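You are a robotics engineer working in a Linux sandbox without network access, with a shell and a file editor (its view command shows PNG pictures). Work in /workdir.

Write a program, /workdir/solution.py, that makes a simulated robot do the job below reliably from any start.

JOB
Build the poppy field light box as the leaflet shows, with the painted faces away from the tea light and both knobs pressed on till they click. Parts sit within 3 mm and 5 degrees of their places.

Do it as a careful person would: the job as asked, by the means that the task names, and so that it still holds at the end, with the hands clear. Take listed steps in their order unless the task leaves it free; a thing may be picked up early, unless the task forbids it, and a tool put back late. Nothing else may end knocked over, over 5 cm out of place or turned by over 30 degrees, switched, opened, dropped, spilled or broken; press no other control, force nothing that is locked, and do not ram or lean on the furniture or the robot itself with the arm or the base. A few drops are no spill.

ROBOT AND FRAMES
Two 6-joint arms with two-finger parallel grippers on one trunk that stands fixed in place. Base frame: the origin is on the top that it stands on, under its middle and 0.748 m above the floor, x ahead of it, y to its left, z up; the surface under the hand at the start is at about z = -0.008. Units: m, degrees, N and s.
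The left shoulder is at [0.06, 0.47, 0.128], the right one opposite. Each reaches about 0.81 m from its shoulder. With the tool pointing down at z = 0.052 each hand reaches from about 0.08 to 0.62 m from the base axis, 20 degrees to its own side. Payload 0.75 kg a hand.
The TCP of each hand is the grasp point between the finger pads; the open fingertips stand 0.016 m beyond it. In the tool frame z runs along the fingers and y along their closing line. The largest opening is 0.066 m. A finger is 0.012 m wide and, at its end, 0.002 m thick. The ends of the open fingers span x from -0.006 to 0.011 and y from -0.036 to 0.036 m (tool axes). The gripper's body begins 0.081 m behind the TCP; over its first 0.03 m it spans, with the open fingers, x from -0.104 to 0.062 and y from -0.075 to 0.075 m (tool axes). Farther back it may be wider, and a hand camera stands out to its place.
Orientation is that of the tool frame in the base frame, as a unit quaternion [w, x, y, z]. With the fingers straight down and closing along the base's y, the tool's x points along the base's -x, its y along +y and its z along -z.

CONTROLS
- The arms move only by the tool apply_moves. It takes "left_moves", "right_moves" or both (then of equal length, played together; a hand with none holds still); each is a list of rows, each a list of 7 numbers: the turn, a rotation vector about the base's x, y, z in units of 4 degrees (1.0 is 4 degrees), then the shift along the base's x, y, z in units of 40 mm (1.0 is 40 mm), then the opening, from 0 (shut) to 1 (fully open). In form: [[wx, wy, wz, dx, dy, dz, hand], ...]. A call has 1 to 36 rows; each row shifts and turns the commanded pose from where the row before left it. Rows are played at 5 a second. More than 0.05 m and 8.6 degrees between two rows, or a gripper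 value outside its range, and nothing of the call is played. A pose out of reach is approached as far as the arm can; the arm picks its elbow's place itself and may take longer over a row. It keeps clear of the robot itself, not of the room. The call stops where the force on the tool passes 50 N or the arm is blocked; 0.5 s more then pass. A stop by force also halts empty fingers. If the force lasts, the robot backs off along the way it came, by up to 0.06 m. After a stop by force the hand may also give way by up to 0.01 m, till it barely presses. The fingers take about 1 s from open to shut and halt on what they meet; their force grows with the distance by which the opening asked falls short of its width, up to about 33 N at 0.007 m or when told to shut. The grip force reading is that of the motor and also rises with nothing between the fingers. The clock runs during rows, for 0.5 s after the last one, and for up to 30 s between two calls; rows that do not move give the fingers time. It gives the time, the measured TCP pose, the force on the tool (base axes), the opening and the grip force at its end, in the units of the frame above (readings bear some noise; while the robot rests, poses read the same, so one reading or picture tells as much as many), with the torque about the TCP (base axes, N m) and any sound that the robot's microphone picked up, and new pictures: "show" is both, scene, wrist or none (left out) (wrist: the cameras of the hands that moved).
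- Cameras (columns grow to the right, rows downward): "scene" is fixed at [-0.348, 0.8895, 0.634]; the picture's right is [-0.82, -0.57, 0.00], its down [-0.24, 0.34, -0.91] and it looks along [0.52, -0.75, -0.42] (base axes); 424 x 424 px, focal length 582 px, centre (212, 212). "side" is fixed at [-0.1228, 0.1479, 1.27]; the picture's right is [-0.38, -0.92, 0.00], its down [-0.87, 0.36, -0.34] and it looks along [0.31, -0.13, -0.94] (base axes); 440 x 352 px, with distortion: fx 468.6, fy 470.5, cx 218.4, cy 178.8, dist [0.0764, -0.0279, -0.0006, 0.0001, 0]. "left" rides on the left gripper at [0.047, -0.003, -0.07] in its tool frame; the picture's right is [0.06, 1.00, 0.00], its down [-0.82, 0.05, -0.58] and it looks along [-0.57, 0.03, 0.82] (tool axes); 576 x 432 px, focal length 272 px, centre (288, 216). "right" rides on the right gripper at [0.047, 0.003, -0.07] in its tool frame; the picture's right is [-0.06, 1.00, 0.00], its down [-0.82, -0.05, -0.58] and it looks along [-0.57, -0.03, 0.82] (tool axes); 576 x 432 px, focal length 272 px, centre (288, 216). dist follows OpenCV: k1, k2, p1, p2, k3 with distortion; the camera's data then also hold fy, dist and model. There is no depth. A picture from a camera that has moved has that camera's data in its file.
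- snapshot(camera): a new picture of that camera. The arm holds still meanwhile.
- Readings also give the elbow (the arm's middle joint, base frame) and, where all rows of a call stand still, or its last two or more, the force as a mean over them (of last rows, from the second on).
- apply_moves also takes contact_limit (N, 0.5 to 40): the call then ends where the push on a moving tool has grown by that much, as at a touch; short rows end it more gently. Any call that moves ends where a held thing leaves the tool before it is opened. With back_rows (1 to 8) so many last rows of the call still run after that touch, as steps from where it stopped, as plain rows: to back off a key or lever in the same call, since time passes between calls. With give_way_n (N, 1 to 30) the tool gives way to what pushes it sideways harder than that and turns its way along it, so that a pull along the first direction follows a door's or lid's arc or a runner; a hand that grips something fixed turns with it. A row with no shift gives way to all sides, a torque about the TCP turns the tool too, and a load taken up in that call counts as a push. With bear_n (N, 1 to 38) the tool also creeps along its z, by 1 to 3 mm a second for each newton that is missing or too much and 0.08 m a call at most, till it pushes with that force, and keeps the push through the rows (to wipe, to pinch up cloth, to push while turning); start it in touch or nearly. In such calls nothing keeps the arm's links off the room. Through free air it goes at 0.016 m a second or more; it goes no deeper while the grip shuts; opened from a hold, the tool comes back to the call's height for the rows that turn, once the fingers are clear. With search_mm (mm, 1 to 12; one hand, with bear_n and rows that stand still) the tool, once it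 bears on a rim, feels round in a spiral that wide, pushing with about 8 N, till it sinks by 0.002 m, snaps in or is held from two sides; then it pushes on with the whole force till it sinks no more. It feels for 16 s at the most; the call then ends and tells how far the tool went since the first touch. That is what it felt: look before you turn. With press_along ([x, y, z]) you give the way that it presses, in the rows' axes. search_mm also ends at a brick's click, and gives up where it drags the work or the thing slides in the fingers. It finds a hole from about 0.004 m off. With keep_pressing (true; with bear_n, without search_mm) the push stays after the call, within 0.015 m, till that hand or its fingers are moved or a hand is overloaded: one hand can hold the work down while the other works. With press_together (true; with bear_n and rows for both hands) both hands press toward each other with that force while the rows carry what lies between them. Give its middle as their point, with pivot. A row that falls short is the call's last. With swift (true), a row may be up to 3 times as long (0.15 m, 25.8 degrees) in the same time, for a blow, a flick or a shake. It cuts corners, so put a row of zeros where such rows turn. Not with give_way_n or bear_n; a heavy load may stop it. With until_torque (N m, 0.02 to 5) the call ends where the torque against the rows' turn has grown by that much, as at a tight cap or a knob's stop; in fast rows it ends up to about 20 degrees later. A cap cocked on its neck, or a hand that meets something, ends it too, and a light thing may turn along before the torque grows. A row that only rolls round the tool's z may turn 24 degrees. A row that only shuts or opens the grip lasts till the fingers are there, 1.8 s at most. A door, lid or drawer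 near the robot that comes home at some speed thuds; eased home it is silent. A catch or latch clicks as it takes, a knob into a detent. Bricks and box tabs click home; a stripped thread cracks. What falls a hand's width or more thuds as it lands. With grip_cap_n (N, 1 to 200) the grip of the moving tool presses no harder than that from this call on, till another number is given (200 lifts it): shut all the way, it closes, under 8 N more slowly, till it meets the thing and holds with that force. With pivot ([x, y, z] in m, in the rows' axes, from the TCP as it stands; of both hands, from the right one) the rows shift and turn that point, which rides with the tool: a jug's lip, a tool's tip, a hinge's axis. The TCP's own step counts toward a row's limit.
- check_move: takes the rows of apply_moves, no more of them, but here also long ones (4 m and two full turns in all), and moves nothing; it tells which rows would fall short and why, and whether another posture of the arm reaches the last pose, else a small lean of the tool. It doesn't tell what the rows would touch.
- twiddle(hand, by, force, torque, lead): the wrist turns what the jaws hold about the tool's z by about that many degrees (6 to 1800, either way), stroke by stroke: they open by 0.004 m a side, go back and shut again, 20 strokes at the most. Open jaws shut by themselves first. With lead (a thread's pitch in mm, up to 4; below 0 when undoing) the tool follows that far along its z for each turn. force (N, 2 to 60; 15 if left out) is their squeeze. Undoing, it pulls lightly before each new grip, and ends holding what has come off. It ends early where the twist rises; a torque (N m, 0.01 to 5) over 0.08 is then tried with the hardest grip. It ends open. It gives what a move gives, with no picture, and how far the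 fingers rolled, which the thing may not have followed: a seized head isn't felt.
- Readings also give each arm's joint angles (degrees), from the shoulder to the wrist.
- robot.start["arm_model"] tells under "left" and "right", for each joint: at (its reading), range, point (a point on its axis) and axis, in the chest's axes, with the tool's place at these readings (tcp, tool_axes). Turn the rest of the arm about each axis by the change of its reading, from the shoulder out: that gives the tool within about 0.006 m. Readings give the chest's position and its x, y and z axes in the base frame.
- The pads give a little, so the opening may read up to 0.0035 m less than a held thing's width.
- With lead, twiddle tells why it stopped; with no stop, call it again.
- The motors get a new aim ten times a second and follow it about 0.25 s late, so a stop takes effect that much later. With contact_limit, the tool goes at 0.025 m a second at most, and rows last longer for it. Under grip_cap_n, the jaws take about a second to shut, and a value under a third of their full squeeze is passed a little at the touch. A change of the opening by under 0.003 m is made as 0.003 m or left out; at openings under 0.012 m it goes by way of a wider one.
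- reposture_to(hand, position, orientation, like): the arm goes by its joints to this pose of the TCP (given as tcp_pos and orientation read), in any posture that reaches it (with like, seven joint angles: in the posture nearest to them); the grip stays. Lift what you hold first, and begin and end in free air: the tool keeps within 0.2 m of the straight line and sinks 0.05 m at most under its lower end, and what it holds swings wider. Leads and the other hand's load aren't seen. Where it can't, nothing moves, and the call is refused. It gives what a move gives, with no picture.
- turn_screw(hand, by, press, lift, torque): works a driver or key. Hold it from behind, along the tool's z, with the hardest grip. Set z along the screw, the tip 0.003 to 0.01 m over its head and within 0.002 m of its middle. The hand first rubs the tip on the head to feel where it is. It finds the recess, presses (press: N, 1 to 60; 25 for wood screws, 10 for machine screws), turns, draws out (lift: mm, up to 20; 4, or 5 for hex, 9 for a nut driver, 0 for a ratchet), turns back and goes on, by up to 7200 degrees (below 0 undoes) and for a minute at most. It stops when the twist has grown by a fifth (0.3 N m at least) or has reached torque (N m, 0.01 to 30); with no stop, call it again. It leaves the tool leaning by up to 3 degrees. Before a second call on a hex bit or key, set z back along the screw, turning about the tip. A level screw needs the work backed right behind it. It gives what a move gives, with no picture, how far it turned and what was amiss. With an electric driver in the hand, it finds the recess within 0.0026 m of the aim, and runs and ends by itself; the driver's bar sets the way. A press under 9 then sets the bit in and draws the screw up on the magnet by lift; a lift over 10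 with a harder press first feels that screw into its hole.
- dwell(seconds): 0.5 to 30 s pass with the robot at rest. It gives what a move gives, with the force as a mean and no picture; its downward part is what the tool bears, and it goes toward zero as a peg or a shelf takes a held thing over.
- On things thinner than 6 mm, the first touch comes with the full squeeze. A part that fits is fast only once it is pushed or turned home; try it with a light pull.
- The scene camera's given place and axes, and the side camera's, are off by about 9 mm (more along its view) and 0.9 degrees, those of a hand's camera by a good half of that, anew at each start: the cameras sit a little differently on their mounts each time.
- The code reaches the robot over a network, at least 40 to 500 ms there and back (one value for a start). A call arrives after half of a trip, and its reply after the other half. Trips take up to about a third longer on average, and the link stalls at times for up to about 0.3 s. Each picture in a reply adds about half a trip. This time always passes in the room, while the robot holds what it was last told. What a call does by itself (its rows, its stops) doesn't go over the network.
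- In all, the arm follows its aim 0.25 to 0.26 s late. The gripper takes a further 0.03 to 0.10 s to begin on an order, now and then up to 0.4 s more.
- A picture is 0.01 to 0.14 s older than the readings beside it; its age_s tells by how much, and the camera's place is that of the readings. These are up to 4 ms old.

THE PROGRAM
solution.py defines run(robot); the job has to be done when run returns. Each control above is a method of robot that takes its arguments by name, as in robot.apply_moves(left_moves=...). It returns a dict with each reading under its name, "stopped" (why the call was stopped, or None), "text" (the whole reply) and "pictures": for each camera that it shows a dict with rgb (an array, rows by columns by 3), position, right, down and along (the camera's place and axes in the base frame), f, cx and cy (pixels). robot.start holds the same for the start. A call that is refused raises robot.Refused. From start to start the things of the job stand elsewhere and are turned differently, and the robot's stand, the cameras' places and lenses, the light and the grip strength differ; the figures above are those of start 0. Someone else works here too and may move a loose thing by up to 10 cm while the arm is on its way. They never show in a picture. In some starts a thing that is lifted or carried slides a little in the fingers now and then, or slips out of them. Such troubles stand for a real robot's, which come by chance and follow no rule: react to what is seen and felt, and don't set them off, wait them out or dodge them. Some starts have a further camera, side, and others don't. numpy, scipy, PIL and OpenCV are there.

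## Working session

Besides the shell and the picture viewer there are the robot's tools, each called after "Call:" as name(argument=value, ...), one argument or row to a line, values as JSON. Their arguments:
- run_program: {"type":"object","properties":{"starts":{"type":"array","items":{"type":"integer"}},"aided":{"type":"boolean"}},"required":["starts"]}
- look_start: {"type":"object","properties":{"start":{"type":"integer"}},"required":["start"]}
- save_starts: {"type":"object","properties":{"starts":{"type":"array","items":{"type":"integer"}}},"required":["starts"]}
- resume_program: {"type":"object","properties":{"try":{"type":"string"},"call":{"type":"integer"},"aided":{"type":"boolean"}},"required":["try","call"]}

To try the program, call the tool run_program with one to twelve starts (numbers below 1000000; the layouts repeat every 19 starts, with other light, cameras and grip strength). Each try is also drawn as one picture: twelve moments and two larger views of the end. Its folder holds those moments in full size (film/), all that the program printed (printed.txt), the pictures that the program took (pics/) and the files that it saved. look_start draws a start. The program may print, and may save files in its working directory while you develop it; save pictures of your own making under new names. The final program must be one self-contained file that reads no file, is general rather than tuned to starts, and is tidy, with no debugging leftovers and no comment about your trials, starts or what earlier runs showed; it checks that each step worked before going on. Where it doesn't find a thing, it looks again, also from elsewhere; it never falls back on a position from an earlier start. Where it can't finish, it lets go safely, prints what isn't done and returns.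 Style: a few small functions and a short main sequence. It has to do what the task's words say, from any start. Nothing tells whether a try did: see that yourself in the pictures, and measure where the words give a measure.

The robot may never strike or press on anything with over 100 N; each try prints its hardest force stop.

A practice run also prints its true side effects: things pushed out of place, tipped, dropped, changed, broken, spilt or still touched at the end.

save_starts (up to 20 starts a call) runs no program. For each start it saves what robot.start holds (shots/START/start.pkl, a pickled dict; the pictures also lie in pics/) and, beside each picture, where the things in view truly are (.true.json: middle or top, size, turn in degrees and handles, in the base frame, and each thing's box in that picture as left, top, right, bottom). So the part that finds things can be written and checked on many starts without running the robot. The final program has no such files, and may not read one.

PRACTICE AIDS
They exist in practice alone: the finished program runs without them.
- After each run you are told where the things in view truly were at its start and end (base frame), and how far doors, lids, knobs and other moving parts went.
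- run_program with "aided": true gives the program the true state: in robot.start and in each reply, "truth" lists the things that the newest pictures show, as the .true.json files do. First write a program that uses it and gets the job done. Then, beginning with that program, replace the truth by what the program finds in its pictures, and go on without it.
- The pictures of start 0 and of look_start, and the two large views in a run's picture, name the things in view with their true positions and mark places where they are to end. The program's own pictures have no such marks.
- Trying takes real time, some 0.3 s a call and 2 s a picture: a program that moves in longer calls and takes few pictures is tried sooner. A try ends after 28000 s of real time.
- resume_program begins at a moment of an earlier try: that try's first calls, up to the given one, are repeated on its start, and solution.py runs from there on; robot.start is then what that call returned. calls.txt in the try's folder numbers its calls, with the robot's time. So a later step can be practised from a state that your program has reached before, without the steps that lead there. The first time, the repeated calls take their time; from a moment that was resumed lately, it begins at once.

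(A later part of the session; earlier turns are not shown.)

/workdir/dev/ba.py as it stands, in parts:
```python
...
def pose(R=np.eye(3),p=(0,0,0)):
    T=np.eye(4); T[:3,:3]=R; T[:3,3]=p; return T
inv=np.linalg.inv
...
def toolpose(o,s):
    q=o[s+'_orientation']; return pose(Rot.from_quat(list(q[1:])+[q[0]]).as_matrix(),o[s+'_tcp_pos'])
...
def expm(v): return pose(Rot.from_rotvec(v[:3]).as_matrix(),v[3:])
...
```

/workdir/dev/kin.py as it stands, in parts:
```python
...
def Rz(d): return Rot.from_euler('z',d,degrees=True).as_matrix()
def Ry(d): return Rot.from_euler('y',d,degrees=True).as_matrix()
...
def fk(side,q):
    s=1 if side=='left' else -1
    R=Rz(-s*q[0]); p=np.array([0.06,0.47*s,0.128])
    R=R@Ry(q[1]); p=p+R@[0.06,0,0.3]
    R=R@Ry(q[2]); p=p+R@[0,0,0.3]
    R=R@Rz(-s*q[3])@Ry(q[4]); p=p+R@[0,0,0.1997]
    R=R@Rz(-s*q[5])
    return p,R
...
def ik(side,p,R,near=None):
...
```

```bash
cd /workdir/dev
cat > an3.py <<'E'
from ba import *
np.set_printoptions(linewidth=200,suppress=True)
VB=pickle.load(open('Vbase.pkl','rb')); VT=pickle.load(open('Vtray.pkl','rb'))
def logm(T): return np.r_[Rot.from_matrix(T[:3,:3]).as_rotvec(),T[:3,3]]
D=[(0,v) for v in VB]+[(1,v) for v in VT]
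o=D[0][1]['o']; X0=inv(toolpose(o,'right'))@D[0][1]['cam']; print(np.round(X0,4))
Q=[ik('right',toolpose(v['o'],'right')[:3,3],toolpose(v['o'],'right')[:3,:3]) for k,v in D]
def grav(q):
    p,R=fk('right',q); u=np.array([np.cos(np.radians(q[0])),np.sin(np.radians(q[0])),0]); z=R[:,2]
    a=np.sin(np.radians(q[1]+11.3))*.306; b=np.sin(np.radians(q[1]+q[2]))*.3; c=z@u
    t4=np.hypot(z[0],z[1])
    R3=Rz(q[0])@Ry(q[1]+q[2]); m=np.cross(z,[0,0,-1])
    return np.array([0,a*2.5+b*1.6+c*.1,b*1.6+c*.1,m@R3[:,2]*.1,m@(R3@Rz(q[3]))[:,1]*.1,0])
def run(use):
    def res(x):
        r=[]; W=[pose(Rz(-85+x[3]),np.array([.262,.016,-.008])+x[:3]*1e-3),pose(Rz(-88+x[6]),np.array([.293,-.215,-.008])+np.r_[x[4:6],x[7]]*1e-3)]
        for (k,v),q in zip(D,Q):
            p,R=fk('right',q+x[8:14]+use*x[20:26]*grav(q)); C=pose(R,p)@X0@expm(np.r_[np.radians(x[14:17]),x[17:20]*1e-3])
            e=logm(inv(W[k])@C@v['T']); r.append(np.r_[np.degrees(e[:3])/.1,e[3:]*1000/.4])
        return np.concatenate(r+[x[:8]/1,x[8:14]/3,x[14:17]/.5,x[17:20]/4,x[20:]/5])
    s=least_squares(res,np.zeros(26),loss='soft_l1'); x=s.x
    print('obj',x[:8].round(1),'\noff',x[8:14].round(2),'cam',x[14:20].round(2),'sag',x[20:].round(2)); print((s.fun[:6*len(D)].reshape(-1,6)*[.1,.1,.1,.4,.4,.4]).round(2))
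run(0); run(1)
E
python3 an3.py
```

```text
[[-0.0589 -0.8168 -0.5738  0.0478]
 [ 0.9983 -0.0487 -0.0331  0.0028]
 [-0.0009 -0.5748  0.8183 -0.07  ]
 [ 0.      0.      0.      1.    ]]
obj [ 0.7  0.1  0.3 -0.4 -1.1  0.6 -0.6  0.5] 
off [-1.28 -0.19 -0.14  2.41  1.24 -0.64] cam [-0.59 -0.3  -0.16 -6.13 -1.13 -4.79] sag [0. 0. 0. 0. 0. 0.]
[[-0.04 -0.1  -0.07  0.13 -0.1  -0.04]
 [-0.05 -0.12  0.04  0.09 -0.01  0.21]
 [ 0.05 -0.1   0.01 -0.03 -0.12 -0.16]
 [-0.09  0.03  0.02 -0.16 -0.25 -0.15]
 [ 0.08  0.12  0.04 -0.14 -0.05  0.34]
 [ 0.05 -0.03 -0.02  0.04  0.05 -0.32]
 [-0.03 -0.02  0.01 -0.24 -0.3   0.12]
 [-0.02 -0.01 -0.17 -0.09  1.01  0.17]
 [ 0.1   0.07  0.01  0.2   0.11 -0.26]
 [ 0.13  0.03  0.04  0.18  0.41  0.13]
 [ 0.17  0.01 -0.02 -0.37 -0.18 -0.09]
 [ 0.   -0.    0.03 -0.21 -0.27  0.17]
 [ 0.15 -0.12 -0.06  0.04 -0.16 -0.3 ]
 [ 0.02 -0.04 -0.03 -0.27 -0.08  0.11]
 [ 0.01 -0.08  0.06 -0.03  0.26  0.16]
 [ 0.   -0.06  0.07  0.37 -0.06  0.09]
 [ 0.15 -0.09 -0.04  0.51  0.63 -0.1 ]]
obj [ 0.5 -0.2  0.3 -0.4 -1.4  0.4 -0.5  0.6] 
off [-1.28 -0.33  0.35  2.41  1.27 -0.67] cam [-0.6  -0.29 -0.15 -6.15 -1.28 -4.7 ] sag [ 0.    0.09 -0.95  1.6   0.1   0.  ]
[[-0.07 -0.1  -0.07  0.16 -0.15  0.02]
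 [-0.03 -0.11  0.06  0.03  0.05  0.4 ]
 [ 0.04 -0.08  0.01 -0.17 -0.12  0.03]
 [-0.1   0.02  0.02 -0.15 -0.25 -0.15]
 [ 0.09  0.08  0.04 -0.03  0.06  0.24]
 [ 0.03 -0.03 -0.03 -0.06 -0.   -0.32]
 [-0.07 -0.04  0.02 -0.16 -0.33  0.16]
 [-0.03 -0.04 -0.13  0.04  0.66 -0.06]
 [ 0.05  0.05 -0.01  0.29  0.05 -0.44]
 [ 0.12  0.01  0.04  0.12  0.42  0.11]
 [ 0.16 -0.   -0.03 -0.24 -0.25 -0.11]
 [ 0.   -0.01  0.03 -0.09 -0.26  0.23]
 [ 0.18 -0.08 -0.07 -0.13 -0.04 -0.12]
 [ 0.03 -0.04 -0.04 -0.11 -0.2   0.04]
 [ 0.04 -0.08  0.08 -0.03  0.2   0.08]
 [ 0.04 -0.02  0.08  0.21  0.02  0.18]
 [ 0.16 -0.06 -0.05  0.49  0.58 -0.2 ]]
```

```bash
cd /workdir; ls; ls dev runs shots | head -80; cat dev/kin.py dev/lib0.py
```

```text
dev
pics
runs
shots
solution.py
start0
dev:
Vbase.pkl
Vtray.pkl
__pycache__
an1.py
an2.py
an3.py
ba.py
ba_base.py
ba_base2.py
ba_parts.py
crop.py
kin.py
lib0.py
m.png
m1.png
m2.png
m2.py
mont.py
survey.py
survey.txt

runs:
002_start1
003_start0
004_start0
005_start0

shots:
0
1
10
11
12
13
14
15
16
17
18
2
3
4
5
6
7
8
9
import numpy as np
from scipy.spatial.transform import Rotation as Rot
def Rz(d): return Rot.from_euler('z',d,degrees=True).as_matrix()
def Ry(d): return Rot.from_euler('y',d,degrees=True).as_matrix()
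def Rx(d): return Rot.from_euler('x',d,degrees=True).as_matrix()
def fk(side,q):
    s=1 if side=='left' else -1
    R=Rz(-s*q[0]); p=np.array([0.06,0.47*s,0.128])
    R=R@Ry(q[1]); p=p+R@[0.06,0,0.3]
    R=R@Ry(q[2]); p=p+R@[0,0,0.3]
    R=R@Rz(-s*q[3])@Ry(q[4]); p=p+R@[0,0,0.1997]
    R=R@Rz(-s*q[5])
    return p,R
if __name__=='__main__':
    import pickle
    for n in range(4):
        d=pickle.load(open(f'/workdir/shots/{n}/start.pkl','rb'))
        for side in('left','right'):
            q=np.array(d['arm_model'][side]['at'])[[0,1,3,4,5,6]]
            p,R=fk(side,q); o=d[side+'_orientation']
            print(np.round((p-d[side+'_tcp_pos'])*1000,1),np.round(Rot.from_matrix(R@Rot.from_quat(o[1:]+o[:1]).as_matrix().T).as_rotvec(degrees=True),2))
    print(np.round(fk('left',[69.5, 35.7, 60.1, -33.9, 74.6, 75.1])[0],4),[0.3562, -0.0154, 0.1425], Rot.from_matrix(fk('left',[69.5, 35.7, 60.1, -33.9, 74.6, 75.1])[1]).as_quat(),[0.298, 0.007, 0.954, 0.01])
def ik(side,p,R,near=None):
    s=1 if side=='left' else -1
    w=np.array(p)-0.1997*R[:,2]-[0.06,0.47*s,0.128]
    q0=-s*np.degrees(np.arctan2(w[1],w[0])); r=np.hypot(w[0],w[1]); d=np.linalg.norm(w); a=np.hypot(.06,.3); b=.3
    e=np.degrees(np.arccos(np.clip((d*d-a*a-b*b)/(2*a*b),-1,1))); o=np.degrees(np.arctan2(.06,.3))
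    q1=np.degrees(np.arctan2(r,w[2])-np.arccos(np.clip((d*d+a*a-b*b)/(2*a*d),-1,1)))-o; q2=e+o
    A,B,C=Rot.from_matrix((Rz(-s*q0)@Ry(q1+q2)).T@R).as_euler('ZYZ',degrees=True)
    return np.array([q0,q1,q2,-s*A,B,-s*C])
import numpy as np, cv2, pickle
from scipy.spatial.transform import Rotation as Rot
DOWN=np.diag([-1.,1.,-1.])
def Rq(q): return Rot.from_quat([q[1],q[2],q[3],q[0]]).as_matrix()
def Rz(d): return Rot.from_euler('z',d,degrees=True).as_matrix()
def Ry(d): return Rot.from_euler('y',d,degrees=True).as_matrix()
def Rx(d): return Rot.from_euler('x',d,degrees=True).as_matrix()
class Arm:
    def __init__(s,robot,side):
        s.r=robot; s.side=side; s.take(robot.start); s.cp=s.p.copy(); s.cR=s.R.copy(); s.g=1.0
    def take(s,o):
        s.o=o; s.p=np.array(o[s.side+'_tcp_pos']); s.R=Rq(o[s.side+'_orientation']); s.f=np.array(o[s.side+'_force']); s.w=o[s.side+'_gripper_width']
    def rows(s,p,R,g,step=0.03,rs=7,hold=1):
        d=np.array(p)-s.cp; w=Rot.from_matrix(R@s.cR.T).as_rotvec(degrees=True)
        n=int(max(1,np.ceil(np.linalg.norm(d)/step),np.ceil(np.linalg.norm(w)/rs)))
        return [list(w/n/4)+list(d/n/0.04)+[g]]*n+[[0]*6+[g]]*hold
    def go(s,p,R=None,g=None,show='none',step=0.03,hold=1,**kw):
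        R=s.cR if R is None else R; g=s.g if g is None else g
        rows=s.rows(p,R,g,step=step,hold=hold)
        while rows:
            o=s.r.apply_moves(**{s.side+'_moves':rows[:36]},show=show if len(rows)<=36 else 'none',**kw); rows=rows[36:]
        s.cp=np.array(p,float); s.cR=R; s.g=g; s.take(o)
        print(s.side,'cmd',np.round(p,4),'err',np.round((s.p-s.cp)*1000,1),'rot',np.round(Rot.from_matrix(s.R@R.T).as_rotvec(degrees=True),2),'f',s.f,'w',s.w,o['stopped'],'t',o['clock'])
        return o
def cam_pose(target,dist,az,el,off=0):
    """tool pose whose camera sees target; az: heading of view (deg), el: degrees below level; off: target this many deg above picture centre"""
    pitch=(el-off)-55.2
    R=Rz(az)@Ry(pitch)@DOWN
    d=Rz(az)@np.array([np.cos(np.radians(el)),0,-np.sin(np.radians(el))])
    c=np.array(target)-dist*d
    return c-R@[0.047,0,-0.07],R
LOG=[]
def log(tag,o):
    LOG.append((tag,o)); pickle.dump(LOG,open('log.pkl','wb'))
```

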